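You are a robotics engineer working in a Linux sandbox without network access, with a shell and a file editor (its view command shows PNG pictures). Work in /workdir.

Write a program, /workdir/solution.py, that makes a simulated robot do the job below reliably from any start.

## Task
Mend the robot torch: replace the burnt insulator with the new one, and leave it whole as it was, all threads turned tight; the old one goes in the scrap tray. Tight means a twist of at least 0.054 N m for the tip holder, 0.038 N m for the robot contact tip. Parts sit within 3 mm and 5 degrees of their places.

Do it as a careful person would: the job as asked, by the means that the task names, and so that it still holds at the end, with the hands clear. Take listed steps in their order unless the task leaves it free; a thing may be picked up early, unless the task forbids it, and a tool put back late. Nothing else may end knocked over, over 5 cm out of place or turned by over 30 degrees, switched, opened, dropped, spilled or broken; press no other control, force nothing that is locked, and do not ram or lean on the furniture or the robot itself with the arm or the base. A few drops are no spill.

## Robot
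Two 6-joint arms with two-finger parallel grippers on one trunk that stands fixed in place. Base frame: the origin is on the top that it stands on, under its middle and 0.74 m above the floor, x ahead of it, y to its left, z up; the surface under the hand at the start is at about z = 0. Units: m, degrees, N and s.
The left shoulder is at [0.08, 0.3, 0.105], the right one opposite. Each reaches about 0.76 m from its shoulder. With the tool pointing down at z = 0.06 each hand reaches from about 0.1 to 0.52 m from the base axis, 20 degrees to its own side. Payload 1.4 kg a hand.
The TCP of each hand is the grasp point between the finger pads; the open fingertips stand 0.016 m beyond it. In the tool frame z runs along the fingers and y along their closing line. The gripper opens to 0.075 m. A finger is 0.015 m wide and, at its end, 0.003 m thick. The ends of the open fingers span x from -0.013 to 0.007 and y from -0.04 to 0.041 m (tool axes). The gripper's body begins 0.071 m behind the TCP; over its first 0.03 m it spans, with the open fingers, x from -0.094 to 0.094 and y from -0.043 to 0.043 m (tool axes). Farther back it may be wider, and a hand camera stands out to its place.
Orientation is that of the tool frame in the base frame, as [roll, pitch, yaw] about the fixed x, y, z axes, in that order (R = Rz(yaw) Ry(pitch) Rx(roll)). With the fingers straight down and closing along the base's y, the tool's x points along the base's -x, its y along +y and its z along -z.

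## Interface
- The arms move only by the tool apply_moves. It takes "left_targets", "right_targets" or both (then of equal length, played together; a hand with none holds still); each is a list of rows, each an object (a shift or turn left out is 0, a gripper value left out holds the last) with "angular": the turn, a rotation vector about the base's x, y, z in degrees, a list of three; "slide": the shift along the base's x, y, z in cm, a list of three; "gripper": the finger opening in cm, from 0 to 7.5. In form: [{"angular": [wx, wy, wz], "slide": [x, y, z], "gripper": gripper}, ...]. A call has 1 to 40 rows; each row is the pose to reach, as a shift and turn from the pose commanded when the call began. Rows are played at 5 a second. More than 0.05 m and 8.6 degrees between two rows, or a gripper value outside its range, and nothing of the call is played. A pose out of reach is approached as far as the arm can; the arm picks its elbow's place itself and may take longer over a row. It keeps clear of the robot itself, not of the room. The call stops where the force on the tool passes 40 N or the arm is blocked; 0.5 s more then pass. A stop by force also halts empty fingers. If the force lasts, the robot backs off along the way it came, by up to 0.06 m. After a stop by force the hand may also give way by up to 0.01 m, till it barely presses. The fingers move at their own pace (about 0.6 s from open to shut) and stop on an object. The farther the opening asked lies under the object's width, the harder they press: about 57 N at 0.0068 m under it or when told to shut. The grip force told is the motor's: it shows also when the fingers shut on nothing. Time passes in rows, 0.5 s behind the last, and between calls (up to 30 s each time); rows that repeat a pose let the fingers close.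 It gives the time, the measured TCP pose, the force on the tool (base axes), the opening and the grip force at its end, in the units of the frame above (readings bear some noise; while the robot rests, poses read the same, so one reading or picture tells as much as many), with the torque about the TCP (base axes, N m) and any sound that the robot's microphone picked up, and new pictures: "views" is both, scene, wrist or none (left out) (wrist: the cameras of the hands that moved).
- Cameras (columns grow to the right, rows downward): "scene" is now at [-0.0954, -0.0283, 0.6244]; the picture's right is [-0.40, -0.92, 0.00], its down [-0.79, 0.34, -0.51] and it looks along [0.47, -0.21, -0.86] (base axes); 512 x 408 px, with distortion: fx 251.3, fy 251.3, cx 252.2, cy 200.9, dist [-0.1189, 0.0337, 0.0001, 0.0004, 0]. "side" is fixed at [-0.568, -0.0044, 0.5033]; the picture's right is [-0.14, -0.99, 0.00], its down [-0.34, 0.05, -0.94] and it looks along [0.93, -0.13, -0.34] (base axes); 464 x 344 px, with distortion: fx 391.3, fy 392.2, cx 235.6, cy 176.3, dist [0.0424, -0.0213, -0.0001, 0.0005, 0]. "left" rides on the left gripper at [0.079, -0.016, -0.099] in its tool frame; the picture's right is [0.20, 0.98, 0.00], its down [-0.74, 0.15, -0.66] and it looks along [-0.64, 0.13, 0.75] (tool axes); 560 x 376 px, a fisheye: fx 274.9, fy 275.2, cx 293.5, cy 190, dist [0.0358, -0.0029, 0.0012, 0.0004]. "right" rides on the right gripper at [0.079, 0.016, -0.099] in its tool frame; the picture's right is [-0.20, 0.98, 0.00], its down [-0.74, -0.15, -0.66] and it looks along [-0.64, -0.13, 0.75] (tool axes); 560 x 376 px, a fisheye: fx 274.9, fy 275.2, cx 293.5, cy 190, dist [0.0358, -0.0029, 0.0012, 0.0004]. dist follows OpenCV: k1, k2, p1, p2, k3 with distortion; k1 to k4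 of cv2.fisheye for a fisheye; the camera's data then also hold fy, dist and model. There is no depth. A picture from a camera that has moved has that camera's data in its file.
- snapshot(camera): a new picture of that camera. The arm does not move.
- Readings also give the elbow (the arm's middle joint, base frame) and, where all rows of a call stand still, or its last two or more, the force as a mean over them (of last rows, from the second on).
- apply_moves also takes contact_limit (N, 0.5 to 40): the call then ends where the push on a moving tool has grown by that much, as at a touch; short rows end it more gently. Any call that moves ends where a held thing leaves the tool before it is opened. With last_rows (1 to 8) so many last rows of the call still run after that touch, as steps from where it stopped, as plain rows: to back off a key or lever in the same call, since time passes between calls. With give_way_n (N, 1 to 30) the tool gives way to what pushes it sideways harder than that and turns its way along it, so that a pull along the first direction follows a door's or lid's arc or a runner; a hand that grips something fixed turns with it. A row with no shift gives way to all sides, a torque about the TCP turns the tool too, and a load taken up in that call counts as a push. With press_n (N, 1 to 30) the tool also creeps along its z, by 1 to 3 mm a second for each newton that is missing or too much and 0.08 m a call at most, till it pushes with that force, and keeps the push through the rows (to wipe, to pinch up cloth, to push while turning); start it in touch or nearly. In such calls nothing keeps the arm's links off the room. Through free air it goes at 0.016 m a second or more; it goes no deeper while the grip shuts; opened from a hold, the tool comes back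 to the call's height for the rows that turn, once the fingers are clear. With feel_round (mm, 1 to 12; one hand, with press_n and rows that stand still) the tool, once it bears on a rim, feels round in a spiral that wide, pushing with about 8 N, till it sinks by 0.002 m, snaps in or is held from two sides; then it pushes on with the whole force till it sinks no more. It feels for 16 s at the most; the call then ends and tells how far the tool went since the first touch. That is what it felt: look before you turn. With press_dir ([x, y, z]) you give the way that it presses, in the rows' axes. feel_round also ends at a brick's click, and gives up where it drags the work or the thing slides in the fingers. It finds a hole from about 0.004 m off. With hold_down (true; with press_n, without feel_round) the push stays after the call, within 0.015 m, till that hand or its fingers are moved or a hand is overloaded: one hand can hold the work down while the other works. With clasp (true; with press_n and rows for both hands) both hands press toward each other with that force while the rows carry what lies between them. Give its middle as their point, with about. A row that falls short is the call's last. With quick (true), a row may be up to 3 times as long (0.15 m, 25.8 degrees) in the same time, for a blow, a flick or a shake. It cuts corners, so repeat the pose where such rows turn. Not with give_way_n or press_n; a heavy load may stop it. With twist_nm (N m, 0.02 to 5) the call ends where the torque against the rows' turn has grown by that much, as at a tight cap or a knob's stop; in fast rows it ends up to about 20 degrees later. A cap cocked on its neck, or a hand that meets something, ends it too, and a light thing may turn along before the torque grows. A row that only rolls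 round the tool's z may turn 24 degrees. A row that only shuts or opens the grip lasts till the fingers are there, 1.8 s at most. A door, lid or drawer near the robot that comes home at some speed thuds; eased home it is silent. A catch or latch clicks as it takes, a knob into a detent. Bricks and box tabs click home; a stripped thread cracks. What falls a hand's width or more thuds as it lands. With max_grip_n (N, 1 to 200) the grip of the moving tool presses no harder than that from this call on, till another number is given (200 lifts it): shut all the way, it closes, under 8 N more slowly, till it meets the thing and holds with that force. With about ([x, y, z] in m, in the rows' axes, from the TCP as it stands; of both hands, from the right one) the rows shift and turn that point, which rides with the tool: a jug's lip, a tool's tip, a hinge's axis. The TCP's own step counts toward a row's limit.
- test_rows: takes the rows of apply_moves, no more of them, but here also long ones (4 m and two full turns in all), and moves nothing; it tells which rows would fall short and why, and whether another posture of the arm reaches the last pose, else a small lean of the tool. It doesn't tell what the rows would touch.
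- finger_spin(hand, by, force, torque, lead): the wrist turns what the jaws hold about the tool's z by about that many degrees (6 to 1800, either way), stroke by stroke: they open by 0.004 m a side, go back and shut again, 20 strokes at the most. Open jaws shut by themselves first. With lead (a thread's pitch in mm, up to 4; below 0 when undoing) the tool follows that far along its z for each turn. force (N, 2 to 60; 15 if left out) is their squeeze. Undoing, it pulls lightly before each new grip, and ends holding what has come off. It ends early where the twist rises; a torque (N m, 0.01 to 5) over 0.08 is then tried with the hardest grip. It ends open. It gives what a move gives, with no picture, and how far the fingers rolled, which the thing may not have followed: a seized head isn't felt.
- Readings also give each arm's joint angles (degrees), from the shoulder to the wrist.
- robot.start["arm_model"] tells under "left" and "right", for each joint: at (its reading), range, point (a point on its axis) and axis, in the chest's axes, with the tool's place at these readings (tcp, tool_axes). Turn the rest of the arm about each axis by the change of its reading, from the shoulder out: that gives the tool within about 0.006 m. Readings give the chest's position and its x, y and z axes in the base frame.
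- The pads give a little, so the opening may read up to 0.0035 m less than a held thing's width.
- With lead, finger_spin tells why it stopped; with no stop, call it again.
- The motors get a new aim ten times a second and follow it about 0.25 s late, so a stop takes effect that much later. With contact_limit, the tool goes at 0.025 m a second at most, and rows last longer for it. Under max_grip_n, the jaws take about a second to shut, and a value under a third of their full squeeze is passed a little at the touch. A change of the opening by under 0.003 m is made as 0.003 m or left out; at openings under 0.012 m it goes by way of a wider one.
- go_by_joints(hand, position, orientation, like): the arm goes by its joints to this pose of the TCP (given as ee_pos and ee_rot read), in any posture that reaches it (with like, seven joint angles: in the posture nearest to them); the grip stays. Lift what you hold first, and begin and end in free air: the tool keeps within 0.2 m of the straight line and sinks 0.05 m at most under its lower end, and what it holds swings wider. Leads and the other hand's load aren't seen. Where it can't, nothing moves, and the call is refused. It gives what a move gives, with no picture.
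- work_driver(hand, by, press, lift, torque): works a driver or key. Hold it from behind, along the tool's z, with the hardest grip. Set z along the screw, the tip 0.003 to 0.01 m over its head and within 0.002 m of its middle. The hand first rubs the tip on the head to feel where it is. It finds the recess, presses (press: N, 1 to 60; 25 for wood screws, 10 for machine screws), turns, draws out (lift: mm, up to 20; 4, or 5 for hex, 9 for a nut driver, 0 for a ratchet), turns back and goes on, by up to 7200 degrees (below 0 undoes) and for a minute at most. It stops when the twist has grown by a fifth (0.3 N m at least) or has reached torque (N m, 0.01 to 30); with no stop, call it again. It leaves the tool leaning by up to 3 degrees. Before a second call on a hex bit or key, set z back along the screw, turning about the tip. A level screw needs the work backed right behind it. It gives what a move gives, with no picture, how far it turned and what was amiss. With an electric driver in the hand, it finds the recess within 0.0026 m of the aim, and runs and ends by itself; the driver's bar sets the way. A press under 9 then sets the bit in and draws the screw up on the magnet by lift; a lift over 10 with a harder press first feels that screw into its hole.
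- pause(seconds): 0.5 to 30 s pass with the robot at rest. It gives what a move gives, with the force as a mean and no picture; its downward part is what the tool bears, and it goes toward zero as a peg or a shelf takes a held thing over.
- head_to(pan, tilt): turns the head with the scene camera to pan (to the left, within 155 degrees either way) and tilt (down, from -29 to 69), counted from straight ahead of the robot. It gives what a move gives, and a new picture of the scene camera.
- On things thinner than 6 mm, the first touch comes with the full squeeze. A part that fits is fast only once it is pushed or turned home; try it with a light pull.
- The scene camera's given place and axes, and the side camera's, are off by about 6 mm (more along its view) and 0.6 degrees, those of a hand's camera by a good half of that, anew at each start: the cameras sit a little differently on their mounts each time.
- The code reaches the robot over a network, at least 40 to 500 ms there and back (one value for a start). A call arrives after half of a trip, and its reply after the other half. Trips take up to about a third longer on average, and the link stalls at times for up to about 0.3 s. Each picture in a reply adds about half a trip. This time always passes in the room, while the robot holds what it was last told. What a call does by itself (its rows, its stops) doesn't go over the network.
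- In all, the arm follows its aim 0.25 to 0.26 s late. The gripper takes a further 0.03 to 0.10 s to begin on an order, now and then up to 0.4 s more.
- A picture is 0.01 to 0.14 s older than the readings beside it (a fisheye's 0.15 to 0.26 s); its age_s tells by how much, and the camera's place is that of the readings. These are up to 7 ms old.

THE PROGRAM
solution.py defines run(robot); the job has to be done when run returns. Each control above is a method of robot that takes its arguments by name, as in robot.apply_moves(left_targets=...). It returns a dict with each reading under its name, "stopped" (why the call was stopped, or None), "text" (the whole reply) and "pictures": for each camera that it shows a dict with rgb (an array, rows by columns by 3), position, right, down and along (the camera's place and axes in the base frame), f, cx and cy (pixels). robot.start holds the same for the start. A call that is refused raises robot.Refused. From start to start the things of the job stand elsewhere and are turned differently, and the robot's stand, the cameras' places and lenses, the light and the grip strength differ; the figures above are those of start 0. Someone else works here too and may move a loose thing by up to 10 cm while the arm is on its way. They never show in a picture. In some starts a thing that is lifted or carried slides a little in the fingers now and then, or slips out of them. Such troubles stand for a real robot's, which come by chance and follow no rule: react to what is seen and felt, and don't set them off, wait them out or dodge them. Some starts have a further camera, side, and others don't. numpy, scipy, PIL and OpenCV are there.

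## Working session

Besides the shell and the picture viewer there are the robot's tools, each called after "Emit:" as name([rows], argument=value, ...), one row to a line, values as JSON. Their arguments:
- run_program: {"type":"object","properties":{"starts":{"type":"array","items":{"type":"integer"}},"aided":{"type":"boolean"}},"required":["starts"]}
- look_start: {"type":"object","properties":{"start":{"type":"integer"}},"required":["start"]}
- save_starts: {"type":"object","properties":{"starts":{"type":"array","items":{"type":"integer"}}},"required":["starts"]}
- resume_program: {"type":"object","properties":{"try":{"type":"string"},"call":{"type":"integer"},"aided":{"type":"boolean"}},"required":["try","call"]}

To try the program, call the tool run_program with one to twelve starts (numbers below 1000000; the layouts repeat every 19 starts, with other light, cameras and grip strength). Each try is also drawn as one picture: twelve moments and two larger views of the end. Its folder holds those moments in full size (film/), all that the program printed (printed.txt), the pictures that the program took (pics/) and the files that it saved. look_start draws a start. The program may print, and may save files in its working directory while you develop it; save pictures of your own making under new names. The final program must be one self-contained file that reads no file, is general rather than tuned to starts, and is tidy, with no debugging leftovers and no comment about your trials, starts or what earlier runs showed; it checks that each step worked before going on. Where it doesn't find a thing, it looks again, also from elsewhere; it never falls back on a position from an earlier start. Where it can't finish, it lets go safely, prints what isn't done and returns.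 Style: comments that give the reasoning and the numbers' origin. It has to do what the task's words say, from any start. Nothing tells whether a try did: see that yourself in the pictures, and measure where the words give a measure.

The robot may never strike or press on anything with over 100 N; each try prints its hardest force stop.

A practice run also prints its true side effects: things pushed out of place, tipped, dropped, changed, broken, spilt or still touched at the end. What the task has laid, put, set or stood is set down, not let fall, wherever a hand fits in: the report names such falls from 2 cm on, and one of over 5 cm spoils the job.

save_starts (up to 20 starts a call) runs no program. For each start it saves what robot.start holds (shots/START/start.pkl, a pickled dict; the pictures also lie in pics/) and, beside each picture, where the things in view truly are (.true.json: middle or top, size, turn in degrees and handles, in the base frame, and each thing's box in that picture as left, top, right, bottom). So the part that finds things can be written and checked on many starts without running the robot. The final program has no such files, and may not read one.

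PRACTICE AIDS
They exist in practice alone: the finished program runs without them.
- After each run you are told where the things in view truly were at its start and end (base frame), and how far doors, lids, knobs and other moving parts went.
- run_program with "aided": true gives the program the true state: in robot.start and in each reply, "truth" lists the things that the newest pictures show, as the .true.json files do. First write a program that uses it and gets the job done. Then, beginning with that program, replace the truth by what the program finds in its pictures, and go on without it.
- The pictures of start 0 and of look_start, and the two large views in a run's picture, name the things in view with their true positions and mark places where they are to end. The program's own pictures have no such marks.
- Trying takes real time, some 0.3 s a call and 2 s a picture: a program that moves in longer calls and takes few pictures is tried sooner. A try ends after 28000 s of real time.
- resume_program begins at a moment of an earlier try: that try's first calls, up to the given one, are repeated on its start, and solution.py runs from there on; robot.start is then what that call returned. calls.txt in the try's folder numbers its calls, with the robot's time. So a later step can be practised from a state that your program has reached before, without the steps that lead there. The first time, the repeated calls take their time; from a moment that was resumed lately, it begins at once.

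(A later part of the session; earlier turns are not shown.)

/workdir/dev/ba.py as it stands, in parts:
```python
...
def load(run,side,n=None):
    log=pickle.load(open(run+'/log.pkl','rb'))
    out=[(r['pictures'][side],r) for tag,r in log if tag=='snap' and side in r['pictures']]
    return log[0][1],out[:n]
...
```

```bash
mkdir -p /workdir/src; cd /workdir; cat > src/a_geom.py <<'E'
import itertools

import cv2
import numpy as np
from scipy.ndimage import gaussian_filter1d, map_coordinates
from scipy.spatial.transform import Rotation

MM = 0.001
UP = np.array([0.0, 0.0, 1.0])


class Trouble(Exception):
    """A step did not work out; the message says which."""


# ---------------------------------------------------------------- geometry

def turn(degrees):
    """Rotation matrices of rotation vectors in degrees."""
    return Rotation.from_rotvec(np.array(degrees, float), degrees=True).as_matrix()


def turn_of(matrix):
    return Rotation.from_matrix(matrix).as_rotvec(degrees=True)


def unit(v):
    v = np.asarray(v, float)
    return v / (np.linalg.norm(v, axis=-1, keepdims=True) + 1e-12)


def norm(v):
    return float(np.linalg.norm(v))


def heading(degrees):
    return np.array([np.cos(np.radians(degrees)), np.sin(np.radians(degrees)), 0.0])


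def bearing(v):
    return float(np.degrees(np.arctan2(v[1], v[0])))


def angle_between(a, b):
    return float(np.degrees(np.arccos(np.clip(unit(a) @ unit(b), -1, 1))))


def wrap(degrees):
    return (degrees + 180.0) % 360.0 - 180.0


def at_height(point, z):
    return np.array([point[0], point[1], z])


def tool_axes(yaw, lean=0.0, toward=None):
    """Fingers down, the camera looking along `yaw`; then leant so the tips point out along `toward`."""
    toward = yaw if toward is None else toward
    return turn(heading(toward - 90) * lean) @ turn(UP * yaw) @ np.diag([-1.0, 1.0, -1.0])


class Chain:
    """An arm's nominal kinematics over its six real joints (the model's third one is a dummy)."""

    JOINTS = [0, 1, 3, 4, 5, 6]

    def __init__(self, start, side):
        model = start["arm_model"][side]
        chest, axes = np.array(start["chest position"]), np.array(start["chest axes"]).T
        self.home = np.array(model["at"])[self.JOINTS]
        self.low, self.high = np.array(model["range"])[self.JOINTS].T
        self.points = chest + np.array(model["point"])[self.JOINTS] @ axes.T
        self.axes = unit(np.array(model["axis"])[self.JOINTS] @ axes.T)
        self.tcp = chest + axes @ model["tcp"]
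        self.tool = Rotation.from_matrix(axes @ np.array(model["tool_axes"]).T).as_matrix()
        self.foot = at_height(self.points[0], 0.0)
        self._cross = np.array([np.cross(np.eye(3), a) for a in self.axes])

    def frames(self, q):
        """TCP, tool axes, and a point and the axis of each joint, for rows of joint angles."""
        a = np.radians(np.atleast_2d(q) - self.home)[:, :, None, None]
        steps = np.eye(3) + np.sin(a) * self._cross + (1 - np.cos(a)) * (self._cross @ self._cross)
        R, t = np.tile(np.eye(3), (len(a), 1, 1)), np.zeros((len(a), 3))
        points, axes = [], []
        for k in range(6):
            points.append(R @ self.points[k] + t)
            axes.append(R @ self.axes[k])
            R = R @ steps[:, k]
            t = points[-1] - R @ self.points[k]
        return R @ self.tcp + t, R @ self.tool, np.stack(points, 1), np.stack(axes, 1)

    def pose(self, q):
        p, R, _, _ = self.frames(q)
        return (p[0], R[0]) if np.ndim(q) == 1 else (p, R)

    def jacobian(self, q):
        """Shift (m) and turn (rad) of the tool per degree of each joint."""
        p, R, points, axes = self.frames(q)
        J = np.concatenate([np.cross(axes, p[:, None] - points), axes], 2).transpose(0, 2, 1)
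        return p, R, np.radians(J)

    def solve(self, p, R, seed=None):
        """Joint angles for rows of poses (Newton's method); NaN where there is no solution."""
        p = np.atleast_2d(p)
        R = np.broadcast_to(R, (len(p), 3, 3))
        if seed is None:
            # The elbow-up posture, swung toward the target and rolled like it.
            q = np.tile([0.0, 5.0, 100.0, 60.0, 90.0, 0.0], (len(p), 1))
            out = p - self.foot
            swing = np.degrees(np.arctan2(out[:, 1], out[:, 0]))
            yaw = np.degrees(np.arctan2(-R[:, 0, 1], R[:, 1, 1]))
            q[:, 0] = swing * np.sign(self.axes[0, 2])
            q[:, 5] = wrap(yaw - swing) * -np.sign(self.axes[5] @ self.tool[:, 2])
        else:
            q = np.array(np.broadcast_to(seed, (len(p), 6)), float)
        for _ in range(25):
            now_p, now_R, J = self.jacobian(q)
            miss = np.c_[p - now_p, np.radians(turn_of(R @ now_R.transpose(0, 2, 1)))]
            solved = np.abs(miss).max(1) < 1e-6
            if solved.all():
                break
            Jt = J.transpose(0, 2, 1)
            step = np.linalg.solve(Jt @ J + 1e-10 * np.eye(6), Jt @ miss[:, :, None])[:, :, 0]
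            q += step * np.minimum(1, 20 / (np.abs(step).max(1, keepdims=True) + 1e-9))
        q[~solved] = np.nan
        return q


class View:
    """One picture with its lens and its camera's pose (columns of R: right, down, along)."""

    def __init__(self, picture):
        self.rgb = np.asarray(picture["rgb"])
        self.focal = np.array([picture["f"], picture.get("fy", picture["f"])], float)
        self.centre = np.array([picture["cx"], picture["cy"]], float)
        self.dist = np.r_[picture.get("dist", []), np.zeros(5)][:5]
        self.fisheye = picture.get("model") == "fisheye"
        self.p = np.array(picture["position"], float)
        self.R = Rotation.from_matrix(np.array([picture[k] for k in ("right", "down", "along")]).T).as_matrix()

    def _spread(self, angle):
        s, k = angle * angle, self.dist
        return 1 + s * (k[0] + s * (k[1] + s * (k[2] + s * k[3])))

    def _bend(self, xy):
        k1, k2, p1, p2, k3 = self.dist
        x, y = xy[..., 0], xy[..., 1]
        s = x * x + y * y
        radial = 1 + s * (k1 + s * (k2 + s * k3))
        return np.stack([x * radial + 2 * p1 * x * y + p2 * (s + 2 * x * x),
                         y * radial + 2 * p2 * x * y + p1 * (s + 2 * y * y)], -1)

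    def lens(self, local):
        """Pixels of points given in the camera's axes."""
        if self.fisheye:
            r = np.hypot(local[..., 0], local[..., 1]) + 1e-12
            angle = np.arctan2(r, local[..., 2])
            return self.centre + self.focal * local[..., :2] * (angle * self._spread(angle) / r)[..., None]
        return self.centre + self.focal * self._bend(local[..., :2] / np.maximum(local[..., 2:], 1e-3))

    def pixels(self, points):
        return self.lens((np.asarray(points, float) - self.p) @ self.R)

    def local_rays(self, pixels):
        seen = (np.asarray(pixels, float) - self.centre) / self.focal
        if self.fisheye:
            r = np.linalg.norm(seen, axis=-1, keepdims=True) + 1e-12
            angle = r
            for _ in range(8):
                angle = r / self._spread(angle)
            return np.concatenate([seen * np.sin(angle) / r, np.cos(angle)], -1)
        xy = seen
        for _ in range(20):
            xy = xy + seen - self._bend(xy)
        return unit(np.concatenate([xy, np.ones_like(xy[..., :1])], -1))

    def rays(self, pixels):
        return self.local_rays(pixels) @ self.R.T

    def on_plane(self, pixels, z):
        """Where the rays of these pixels meet the level z."""
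        rays = self.rays(pixels)
        return self.p + rays * (z - self.p[2]) / np.minimum(rays[..., 2:], -1e-3)

    def shows(self, pixels, margin=3):
        """Inside the picture and, in a fisheye, inside its image circle (about 290 px across from the middle)."""
        h, w = self.rgb.shape[:2]
        u, v = pixels[..., 0], pixels[..., 1]
        inside = (u >= margin) & (v >= margin) & (u < w - margin) & (v < h - margin)
        if self.fisheye:
            inside &= np.linalg.norm((pixels - self.centre) / self.focal, axis=-1) < 1.05
        return inside


def sample(image, pixels):
    """Bilinear values of a float image at an array of pixels; colour images give a last axis."""
    where = [pixels[..., 1], pixels[..., 0]]
    if image.ndim == 2:
        return map_coordinates(image, where, order=1, mode="nearest")
    return np.stack([map_coordinates(image[..., c], where, order=1, mode="nearest")
                     for c in range(image.shape[2])], -1)


def peak(values, offsets):
    """Place (refined by a parabola) and height of each row's maximum."""
    k = np.clip(values.argmax(1), 1, len(offsets) - 2)
    a, b, c = (values[np.arange(len(k)), k + d] for d in (-1, 0, 1))
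    shift = np.clip(0.5 * (a - c) / np.minimum(a - 2 * b + c, -1e-9), -1, 1)
    return offsets[k] + shift * (offsets[1] - offsets[0]), b


def slopes(function, x, step):
    """Value and Jacobian of a vector function by forward differences."""
    value = function(x)
    return value, np.stack([(function(x + step * e) - value) / step for e in np.eye(len(x))], -1)
E
cat > src/b_hand.py <<'E'


# ---------------------------------------------------------------- the arm

class Hand:
    """One arm, moved in terms of its true (calibrated) pose.

    The motors rest about half a degree behind their aim, on the side that they came from, so the
    aim is led by that much in each joint's direction of travel and brought back at the end.
    """

    FRICTION = np.array([0.30, 0.48, 0.60, 0.42, 0.46, 0.44])  # degrees of lag, from joint readings
    PLAY = 0.12  # degrees by which the first joint's link trails its motor, from pictures
    MARGIN = 1.5  # degrees kept from the joints' ends, room for the lead
    # The camera's nominal place and axes (right, down, along) on the left gripper; the right is mirrored.
    CAMERA_AT = np.array([79.0, -16.4, -99.4]) * MM
    CAMERA_AXES = np.array([[0.2029, 0.9792, 0.0], [-0.7386, 0.1530, -0.6566], [-0.6430, 0.1332, 0.7542]]).T

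    def __init__(self, robot, side):
        self.robot, self.side = robot, side
        self.chain = Chain(robot.start, side)
        self.offset = np.zeros(6)  # true joint angles less the motors' readings
        self.mount = np.zeros(6)  # the camera's error on the gripper: mm and degrees
        self.slack = 0.0  # where the first joint stands in its play, -1 to 1
        self.q = None
        self._read(robot.start)
        self.aim = self.q.copy()

    def _read(self, reply):
        """Take the readings. Pose and joints are each rounded, so both go into the motor angles."""
        get = lambda name: np.array(reply[f"{self.side}_{name}"], float)
        q = get("joint angles")[Chain.JOINTS]
        p, R, J = (a[0] for a in self.chain.jacobian(q))
        read_R = Rotation.from_euler("xyz", get("ee_rot"), degrees=True).as_matrix()
        weight = np.r_[[1 / (0.08 * MM)] * 3, [1 / np.radians(0.04)] * 3]
        miss = np.r_[get("ee_pos") - p, np.radians(turn_of(read_R @ R.T))] * weight
        A = J * weight[:, None]
        q = q + np.linalg.solve(A.T @ A + np.eye(6) / 0.04 ** 2, A.T @ miss)
        if self.q is not None:
            self.slack = float(np.clip(self.slack + (q[0] - self.q[0]) / self.PLAY, -1, 1))
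        self.q = q
        self.force, self.torque = get("contact_force"), get("torque")
        self.width = float(get("grip_width"))
        self.reply = reply

    def true_joints(self):
        return self.q + self.offset - np.eye(6)[0] * self.PLAY * self.slack

    def pose(self):
        return self.chain.pose(self.true_joints())

    def aimed_pose(self):
        return self.chain.pose(self.aim + self.offset)

    def joints_for(self, p, R, margin=MARGIN):
        """Motor angles for rows of true poses; NaN for those out of reach."""
        q = self.chain.solve(p, R) - self.offset
        with np.errstate(invalid="ignore"):
            q[~((q > self.chain.low + margin) & (q < self.chain.high - margin)).all(1)] = np.nan
        return q

    def reaches(self, p, R, margin=MARGIN):
        return bool(np.isfinite(self.joints_for(p, R, margin)).all())

    def camera(self, mount=None):
        """The camera's place and axes in the tool frame."""
        mount = self.mount if mount is None else mount
        flip = np.array([1.0, 1.0 if self.side == "left" else -1.0, 1.0])
        axes = Rotation.from_matrix(flip[:, None] * self.CAMERA_AXES * flip[[1, 0, 2]]).as_matrix()
        return self.CAMERA_AT * flip + mount[:3] * MM, turn(mount[3:]) @ axes

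    def send(self, aims, opening=None, **options):
        """Play rows of motor aims. Returns why the robot stopped them, if it did."""
        path = [self.aim]
        for aim in aims:
            (p0, p1), (R0, R1) = self.chain.pose(np.array([path[-1], aim]))
            parts = int(max(norm(p1 - p0) / 0.045, norm(turn_of(R1 @ R0.T)) / 8.3)) + 1  # a row's limits
            path += list(np.linspace(path[-1], aim, parts + 1)[1:])
        p, R = self.chain.pose(np.array(path))
        for first in range(0, len(path) - 1, 40):
            last = min(first + 40, len(path) - 1)
            rows = [{"slide": ((p[k] - p[first]) * 100).tolist(), "angular": turn_of(R[k] @ R[first].T).tolist()}
                    for k in range(first + 1, last + 1)]
            if opening is not None:
                rows[0]["gripper"] = float(opening * 100)
            reply = self.robot.apply_moves(**{f"{self.side}_targets": rows}, **options)
            self._read(reply)
            if reply["stopped"]:
                self.aim = self.q.copy()
                return reply["stopped"]
            self.aim = path[last]
        return None

    def follow(self, path, **options):
        """Run along rows of motor angles, leading each joint against its friction."""
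        path = np.atleast_2d(path)
        lead, aims = np.zeros(6), []
        for before, q in zip(np.vstack([self.q, path]), path):
            lead = np.clip(lead + (q - before) / 0.15, -1, 1)
            aims.append(q + lead * self.FRICTION)
        return self.send(aims + [aims[-1], path[-1]], **options)

    def line(self, p, R, step=0.02, start=None):
        """Motor angles along the straight way to a true pose, `step` metres a row."""
        p0, R0 = self.pose() if start is None else start
        spin = turn_of(R @ R0.T)
        count = int(max(norm(p - p0) / step, norm(spin) / 6.0)) + 1
        f = np.arange(1, count + 1)[:, None] / count
        path = self.joints_for(p0 + f * (p - p0), turn(f * spin) @ R0, margin=0.3)
        if not np.isfinite(path).all():
            raise Trouble("a pose on the way is out of the arm's reach")
        return path

    def move(self, p, R=None, step=0.02, **options):
        return self.follow(self.line(p, self.aimed_pose()[1] if R is None else R, step), **options)

    def settle(self, p, R, within=0.35 * MM, tries=5):
        """Nudge the joints till the tool is at a true pose. Returns the miss that is left."""
        goal = self.joints_for(p, R, margin=0.3)[0]
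        if not np.isfinite(goal).all():
            raise Trouble("a pose is out of the arm's reach")
        gain = np.ones(6)
        for _ in range(tries):
            miss = goal + self.offset - self.true_joints()
            if norm(self.pose()[0] - p) < within and np.abs(miss).max() < 0.4:
                break
            # The first motor has its play to cross before the link follows.
            miss[0] += self.PLAY * (np.sign(miss[0]) - self.slack) * (abs(miss[0]) > 0.04)
            push = np.sign(miss) * (np.abs(miss) > 0.04)
            before, rest = self.q, self.q + miss * np.abs(push)
            lead = rest + push * gain * self.FRICTION
            self.send([lead, lead, rest])
            short = (miss - (self.q - before)) * push
            gain = np.clip(gain + short / self.FRICTION, 0.4, 2.0)
        return norm(self.pose()[0] - p)

    def grip(self, opening, force=None):
        options = {} if force is None else {"max_grip_n": force}
        self.send([self.aim], opening, **options)

    def look(self):
        """A picture from the hand's camera at rest, posed by the calibrated arm."""
        self.send([self.aim], views="wrist")
        pictures = self.reply["pictures"] or self.robot.snapshot(camera=self.side)["pictures"]
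        view = View(pictures[self.side])
        view.q, view.slack, view.width = self.q, self.slack, self.width
        self.place(view)
        return view

    def place(self, view):
        view.tool_p, view.tool_R = self.chain.pose(view.q + self.offset - np.eye(6)[0] * self.PLAY * view.slack)
        at, axes = self.camera()
        view.p, view.R = view.tool_p + view.tool_R @ at, view.tool_R @ axes
E
cat > src/c_calib.py <<'E'


# ---------------------------------------------------------------- calibration

# A finger's outline as the hand's camera sees it, in mm: tool x, y beyond half the opening, tool z.
# Corners 0-2 run up its outer edge, 3-5 up its inner one; triangulated from pictures at several openings.
FINGER = np.array([[5.73, 2.89, 14.83], [5.79, 7.56, -11.74], [5.99, 22.27, -47.61],
                   [5.22, 0.49, 16.71], [-6.54, -0.38, 14.19], [-54.07, 2.40, -38.47]]) * MM
FINGER_EDGES = [(0, 1, 8), (1, 2, 14), (4, 3, 3), (5, 4, 20), (3, 0, 1)]  # from, to, samples
# The hull of a finger with the rail behind it, a little generous, for masking it in pictures.
FINGER_HULL = np.array([[6.5, 0, 17], [6.5, 3.5, 17], [-7.5, 0, 17], [-7.5, 3.5, 17], [7, 0, -55], [7, 27, -55],
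                        [-68, 0, -55], [-68, 27, -55], [-68, 0, -75], [0, 0, -75], [0, 30, -75]]) * MM


def finger_outline(hand, view, mount):
    """Pixels along both fingers' outlines, and their outward normals."""
    points, ahead = [], []
    for side in (-1, 1):
        corners = FINGER * [1, side, 1] + [0, side * view.width / 2, 0]
        for a, b, count in FINGER_EDGES:
            points.append(np.linspace(corners[a], corners[b], count + 2)[1:-1])
            ahead.append(points[-1] + side * 1e-3 * (corners[b] - corners[a]))
    at, axes = hand.camera(mount)
    pixels, further = (view.lens((np.vstack(x) - at) @ axes) for x in (points, ahead))
    along = unit(further - pixels)
    return pixels, np.c_[along[:, 1], -along[:, 0]]


def gripper_mask(hand, view, grow=3):
    """True where the hand itself hides the view."""
    at, axes = hand.camera()
    mask = np.zeros(view.rgb.shape[:2], np.uint8)
    rail = np.array([[x, y, z] for x in (-0.085, 0.0) for y in np.linspace(-0.055, 0.055, 7) for z in (-0.058, -0.1)])
    for body in [FINGER_HULL * [1, s, 1] + [0, s * view.width / 2, 0] for s in (-1, 1)] + [rail]:
        pixels = view.lens((body - at) @ axes)
        cv2.fillConvexPoly(mask, cv2.convexHull(np.round(pixels).astype(np.int32)), 1)
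    return cv2.dilate(mask, np.ones((2 * grow + 1, 2 * grow + 1))) > 0


def grey_of(view):
    return cv2.GaussianBlur(view.rgb.astype(np.float32).mean(2), (0, 0), 0.7)


def guess_mount(hand, views):
    """The camera's shift on its mount, by trying all within 10 mm: dark fingers on a lighter ground."""
    shifts = np.stack(np.meshgrid(*[np.arange(-10, 10.1, 0.8)] * 3), -1).reshape(-1, 3)
    score = np.zeros(len(shifts))
    for view in views:
        level = np.log(grey_of(view) + 8)
        gx, gy = cv2.Sobel(level, cv2.CV_32F, 1, 0) / 8, cv2.Sobel(level, cv2.CV_32F, 0, 1) / 8
        normals = finger_outline(hand, view, np.zeros(6))[1]
        pixels, J = slopes(lambda s: finger_outline(hand, view, np.r_[s, 0, 0, 0])[0], np.zeros(3), 1.0)
        u, v = np.round(pixels + np.einsum("ndk,ck->cnd", J, shifts)).astype(int).transpose(2, 0, 1)
        u, v = np.clip(u, 0, level.shape[1] - 1), np.clip(v, 0, level.shape[0] - 1)
        score += np.clip(gx[v, u] * normals[:, 0] + gy[v, u] * normals[:, 1], -0.02, 0.1).mean(1)
    return np.r_[shifts[score.argmax()], 0, 0, 0]


def finger_edges(hand, view, mount, reach):
    """The fingers' edges as found near their expected place: pixels, normals, and which are sound."""
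    pixels, normals = finger_outline(hand, view, mount)
    offsets = np.arange(-reach - 2, reach + 2.01, 0.25)
    profile = sample(grey_of(view), pixels[:, None] + offsets[:, None] * normals[:, None])
    shift, rise = peak(4 * gaussian_filter1d(profile, 2, axis=1, order=1)[:, 8:-8], offsets[8:-8])
    return pixels + shift[:, None] * normals, normals, (rise > 2) & (np.abs(shift) < reach - 0.2)


def match_features(hand, views):
    """Points of the room seen in three or more views: (view, point, pixel) of each sighting, and the points."""
    sift = cv2.SIFT_create(1200, contrastThreshold=0.015, enable_precise_upscale=True)
    found = []
    for view in views:
        grey = view.rgb.astype(np.float32).mean(2)
        grey = np.clip(grey * 230 / np.percentile(grey, 98), 0, 255).astype(np.uint8)
        grid = np.dstack(np.meshgrid(np.arange(grey.shape[1]), np.arange(grey.shape[0])))
        free = view.shows(grid, 4) & ~gripper_mask(hand, view, 6)
        keys, descriptors = sift.detectAndCompute(grey, free.astype(np.uint8))
        pixels = np.array([k.pt for k in keys]).reshape(-1, 2)
        found.append((pixels, view.local_rays(pixels), descriptors))
    parent = {}

    def root(key):
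        while parent.setdefault(key, key) != key:
            key = parent[key]
        return key

    for i, j in itertools.combinations(range(len(views)), 2):
        if min(len(found[i][0]), len(found[j][0])) < 15:
            continue
        pairs = np.array([(m.queryIdx, m.trainIdx) for m, second in
                          cv2.BFMatcher().knnMatch(found[i][2], found[j][2], k=2)
                          if m.distance < 0.75 * second.distance]).reshape(-1, 2).astype(int)
        a, b = found[i][1][pairs[:, 0]], found[j][1][pairs[:, 1]]
        # First by the poses as read (good to some degrees), then by the pair's own epipolar geometry.
        across = unit(np.cross(views[j].p - views[i].p, a @ views[i].R.T))
        near = np.abs((across * (b @ views[j].R.T)).sum(1)) < 0.15
        pairs, a, b = pairs[near], a[near], b[near]
        if len(pairs) < 15:
            continue
        E, agree = cv2.findEssentialMat(a[:, :2] / a[:, 2:], b[:, :2] / b[:, 2:], np.eye(3), cv2.USAC_MAGSAC,
                                        0.999, 0.003)
        if E is not None and agree.sum() >= 12:
            for m, n in pairs[agree[:, 0] > 0]:
                parent[root((i, m))] = root((j, n))
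    tracks = {}
    for key in list(parent):
        tracks.setdefault(root(key), []).append(key)
    sightings, points = [], []
    for track in tracks.values():
        if len(track) < 3 or len({i for i, _ in track}) < len(track):
            continue
        eyes = np.array([views[i].p for i, _ in track])
        rays = np.array([views[i].R @ found[i][1][k] for i, k in track])
        across = np.eye(3) - rays[:, :, None] * rays[:, None, :]
        point = eyes[0] + rays[0]  # far away, where the rays are all but parallel
        if np.linalg.eigvalsh(across.sum(0))[0] > 2e-3:
            point = np.linalg.solve(across.sum(0), np.einsum("nij,nj->i", across, eyes))
        if ((point - eyes) * rays).sum(1).min() > 0.04:
            sightings += [(i, len(points), *found[i][0][k]) for i, k in track]
            points.append(point)
    sightings = np.array(sightings).reshape(-1, 4)
    return sightings[:, 0].astype(int), sightings[:, 1].astype(int), sightings[:, 2:], np.array(points)


def calibrate(hand, views):
    """Find the joints' offsets and the camera's mount by a bundle adjustment over the views.

    The room's features tie the camera to the joints, the fingers' outlines tie it to the tool.
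    Each view's joints may differ a little from the model (play and sag). Returns the points of
    the room and how well the result is known at the TCP.
    """
    hand.mount = guess_mount(hand, [v for v in views if v.width > 0.04][:4])
    for view in views:
        hand.place(view)
    seen_in, which, seen_at, points = match_features(hand, views)
    if len(points) < 25:
        raise Trouble("the hand's camera found too little to calibrate the arm on")
    n = len(views)
    motors = np.array([v.q - np.eye(6)[0] * hand.PLAY * v.slack for v in views])
    spread = np.r_[[0.01, 0.6, 0.6, 2.0, 2.0, 3.0], [3.5] * 3, [0.3] * 3, [0.06, 0.03, 0.03, 0.05, 0.07, 0.05] * n]
    x = np.r_[hand.offset, hand.mount, np.zeros(6 * n)]
    noise = 0.4  # px

    def misses(x, points):
        p, R = hand.chain.pose(motors + x[:6] + x[12:].reshape(n, 6))
        at, axes = hand.camera(x[6:12])
        local = np.einsum("nji,nj->ni", (R @ axes)[seen_in], points[which] - (p + R @ at)[seen_in])
        return views[0].lens(local) - seen_at

    for round_ in range(16):
        tolerance = max(0.7, 12 * 0.6 ** round_)
        miss = misses(x, points)
        weight = (1 / np.sqrt(1 + (miss ** 2).sum(1) / tolerance ** 2) / noise)[:, None, None]
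        shared = np.stack([misses(x + 1e-4 * e, points) - miss for e in np.eye(len(x))[:12]], -1) / 1e-4 * weight
        Jx = np.zeros((len(miss), 2, len(x)))
        Jx[:, :, :12] = shared
        for k in range(6):
            Jx[np.arange(len(miss)), :, 12 + 6 * seen_in + k] = shared[:, :, k]
        Jp = np.stack([misses(x, points + 1e-6 * e) - miss for e in np.eye(3)], -1) / 1e-6 * weight
        miss = miss * weight[:, 0]
        flat = Jx.reshape(-1, len(x))
        H, g = flat.T @ flat + np.diag(spread ** -2.0), flat.T @ miss.ravel() + x / spread ** 2
        # The outline's errors are mostly the model's, the same in every view, so the views share one weight.
        fingers = [v for v in views if v.width > 0.04]
        for view in fingers:
            edge, normals, sound = finger_edges(hand, view, x[6:12], 4 if round_ < 3 else 2)
            off, J = slopes(lambda m: ((finger_outline(hand, view, m)[0] - edge) * normals).sum(1), x[6:12], 1e-3)
            w = sound / (1 + (off / (2.0 if round_ < 3 else 0.5)) ** 2) / (0.3 ** 2 * len(fingers))
            H[6:12, 6:12] += J.T @ (J * w[:, None])
            g[6:12] += J.T @ (off * w)
        # The points are eliminated (Schur complement), each lightly held where it is.
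        V = np.tile(np.eye(3), (len(points), 1, 1)) * 100.0
        W, gp = np.zeros((len(points), 3, len(x))), np.zeros((len(points), 3))
        np.add.at(V, which, Jp.transpose(0, 2, 1) @ Jp)
        np.add.at(W, which, Jp.transpose(0, 2, 1) @ Jx)
        np.add.at(gp, which, np.einsum("nki,nk->ni", Jp, miss))
        Vi = np.linalg.inv(V)
        VW = Vi @ W
        S = H - W.reshape(-1, len(x)).T @ VW.reshape(-1, len(x))
        step = -np.linalg.solve(S, g - np.einsum("nia,ni->a", VW, gp))
        x += step
        points = points - np.einsum("nij,nj->ni", Vi, gp) - VW @ step
    hand.offset, hand.mount = x[:6], x[6:12]
    for view, own in zip(views, x[12:].reshape(n, 6)):
        view.q = view.q + own
        hand.place(view)
    error = np.linalg.norm(misses(x, points), axis=1)
    sound = np.bincount(which, error < 1.0, len(points)) >= 3
    doubt = np.sqrt(np.diag(np.linalg.inv(S))[:12])
    return points[sound], doubt, float(np.median(error))
E
cat > dev/build.py <<'E'
import sys,glob
src=''.join(open(f).read() for f in sorted(glob.glob('/workdir/src/*.py')))
open('/workdir/dev/core.py','w').write(src)
for e in sys.argv[1:]: src+='\n'+open(e).read()
open('/workdir/solution.py','w').write(src)
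E
cat > dev/t9.py <<'E'
import sys,pickle,time; sys.path.insert(0,'dev')
from core import *
np.set_printoptions(precision=2,suppress=True,linewidth=170)
class Rb: pass
for run,side in [('runs/007_start0','right'),('runs/007_start3','left'),('runs/007_start10','right')]:
    log=pickle.load(open(run+'/log.pkl','rb')); rb=Rb(); rb.start=log[0][1]
    h=Hand(rb,side); V=[]
    for tag,r in log[1:]:
        h._read(r)
        if tag=='snap':
            v=View(r['pictures'][side]); v.q,v.slack,v.width=h.q,h.slack,h.width; V.append(v)
    for sel in [range(48,70),range(48,59),range(59,70)]:
        import copy
        h.offset=np.zeros(6); t=time.time()
        vs=[copy.copy(V[k]) for k in sel]
        pts,doubt,e=calibrate(h,vs); print(len(pts),'%.2f'%e,h.offset,h.mount,doubt[:9],'%.1fs'%(time.time()-t))
v=vs[0]; im=v.rgb[...,::-1].copy(); im[gripper_mask(h,v,0),2]=160
v=V[73]; im2=v.rgb[...,::-1].copy(); im2[gripper_mask(h,v,0),2]=160
cv2.imwrite('pics/a.png',np.hstack([im,im2]))
E
python3 dev/build.py; python3 dev/t9.py
```

```text
684 0.20 [0.   0.99 0.18 1.93 0.91 3.89] [ 2.58  3.96 -3.47 -0.3  -0.25  0.22] [0.01 0.07 0.13 0.1  0.04 0.09 0.08 0.2  0.12] 6.8s
392 0.17 [-0.    0.74  0.69  1.66  0.87  3.95] [ 2.42  4.05 -3.28 -0.28 -0.21  0.26] [0.01 0.11 0.19 0.15 0.08 0.11 0.1  0.25 0.14] 2.6s
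408 0.16 [ 0.    1.32 -0.29  2.12  0.9   3.84] [ 2.55  3.88 -3.37 -0.32 -0.24  0.21] [0.01 0.12 0.25 0.19 0.05 0.11 0.11 0.25 0.13] 2.5s
432 0.23 [ 0.    0.21 -0.29 -0.04 -2.08  0.24] [ 2.56 -2.11 -2.37 -0.38 -0.22  0.2 ] [0.01 0.09 0.17 0.13 0.05 0.1  0.09 0.22 0.12] 6.1s
259 0.18 [ 0.    0.13 -0.1  -0.18 -2.06  0.2 ] [ 2.52 -1.99 -2.25 -0.35 -0.22  0.23] [0.01 0.13 0.23 0.19 0.07 0.13 0.11 0.26 0.14] 2.5s
230 0.21 [ 0.    0.34 -0.22 -0.26 -2.12  0.24] [ 2.41 -2.38 -2.23 -0.43 -0.19  0.1 ] [0.01 0.17 0.31 0.25 0.08 0.12 0.11 0.27 0.14] 2.7s
644 0.23 [ 0.    0.12  0.06 -1.63 -0.35 -3.41] [ 3.86 -1.72  3.13 -0.28  0.47 -0.24] [0.01 0.07 0.15 0.11 0.04 0.09 0.07 0.21 0.11] 7.4s
393 0.20 [ 0.    0.06 -0.06 -1.52 -0.4  -3.47] [ 3.74 -1.79  3.23 -0.31  0.51 -0.25] [0.01 0.1  0.2  0.15 0.06 0.12 0.09 0.25 0.13] 2.9s
366 0.20 [ 0.    0.25  0.14 -1.73 -0.32 -3.36] [ 3.84 -1.71  3.26 -0.27  0.46 -0.24] [0.01 0.12 0.25 0.18 0.06 0.11 0.09 0.24 0.12] 3.2s
```

View /workdir/pics/a.png

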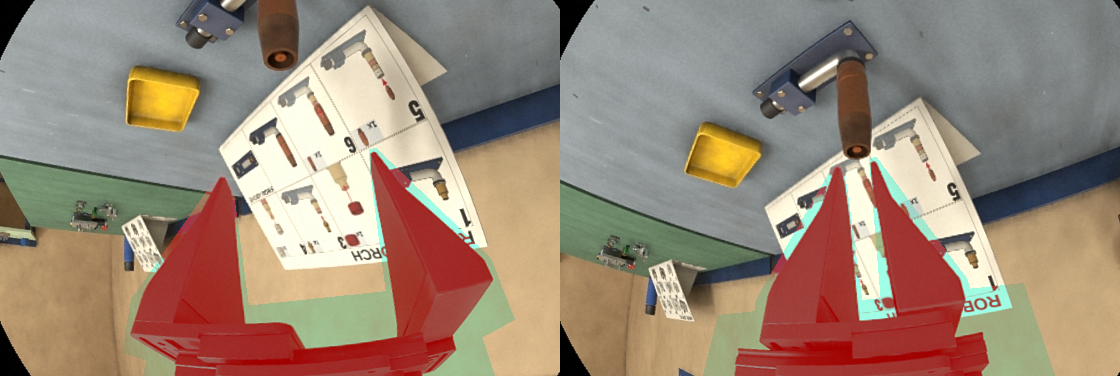

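```bash
cd /workdir; ls; wc -l src/*.py dev/*.py; cat dev/build.py
```

```text
dev
inv.py
mont.py
pics
runs
shots
solution.py
src
start0
  215 src/a_geom.py
  153 src/b_hand.py
  190 src/c_calib.py
   90 dev/ba.py
    5 dev/build.py
   26 dev/cam.py
  558 dev/core.py
   19 dev/e1.py
   31 dev/e2.py
   14 dev/e3.py
   30 dev/e4.py
   16 dev/e5.py
   42 dev/kin.py
   70 dev/lib0.py
   16 dev/m.py
   13 dev/plot.py
   12 dev/t1.py
    8 dev/t2.py
   26 dev/t3.py
   42 dev/t4.py
   12 dev/t5.py
   20 dev/t6.py
   62 dev/t7.py
   17 dev/t8.py
   19 dev/t9.py
 1706 total
import sys,glob
src=''.join(open(f).read() for f in sorted(glob.glob('/workdir/src/*.py')))
open('/workdir/dev/core.py','w').write(src)
for e in sys.argv[1:]: src+='\n'+open(e).read()
open('/workdir/solution.py','w').write(src)
```

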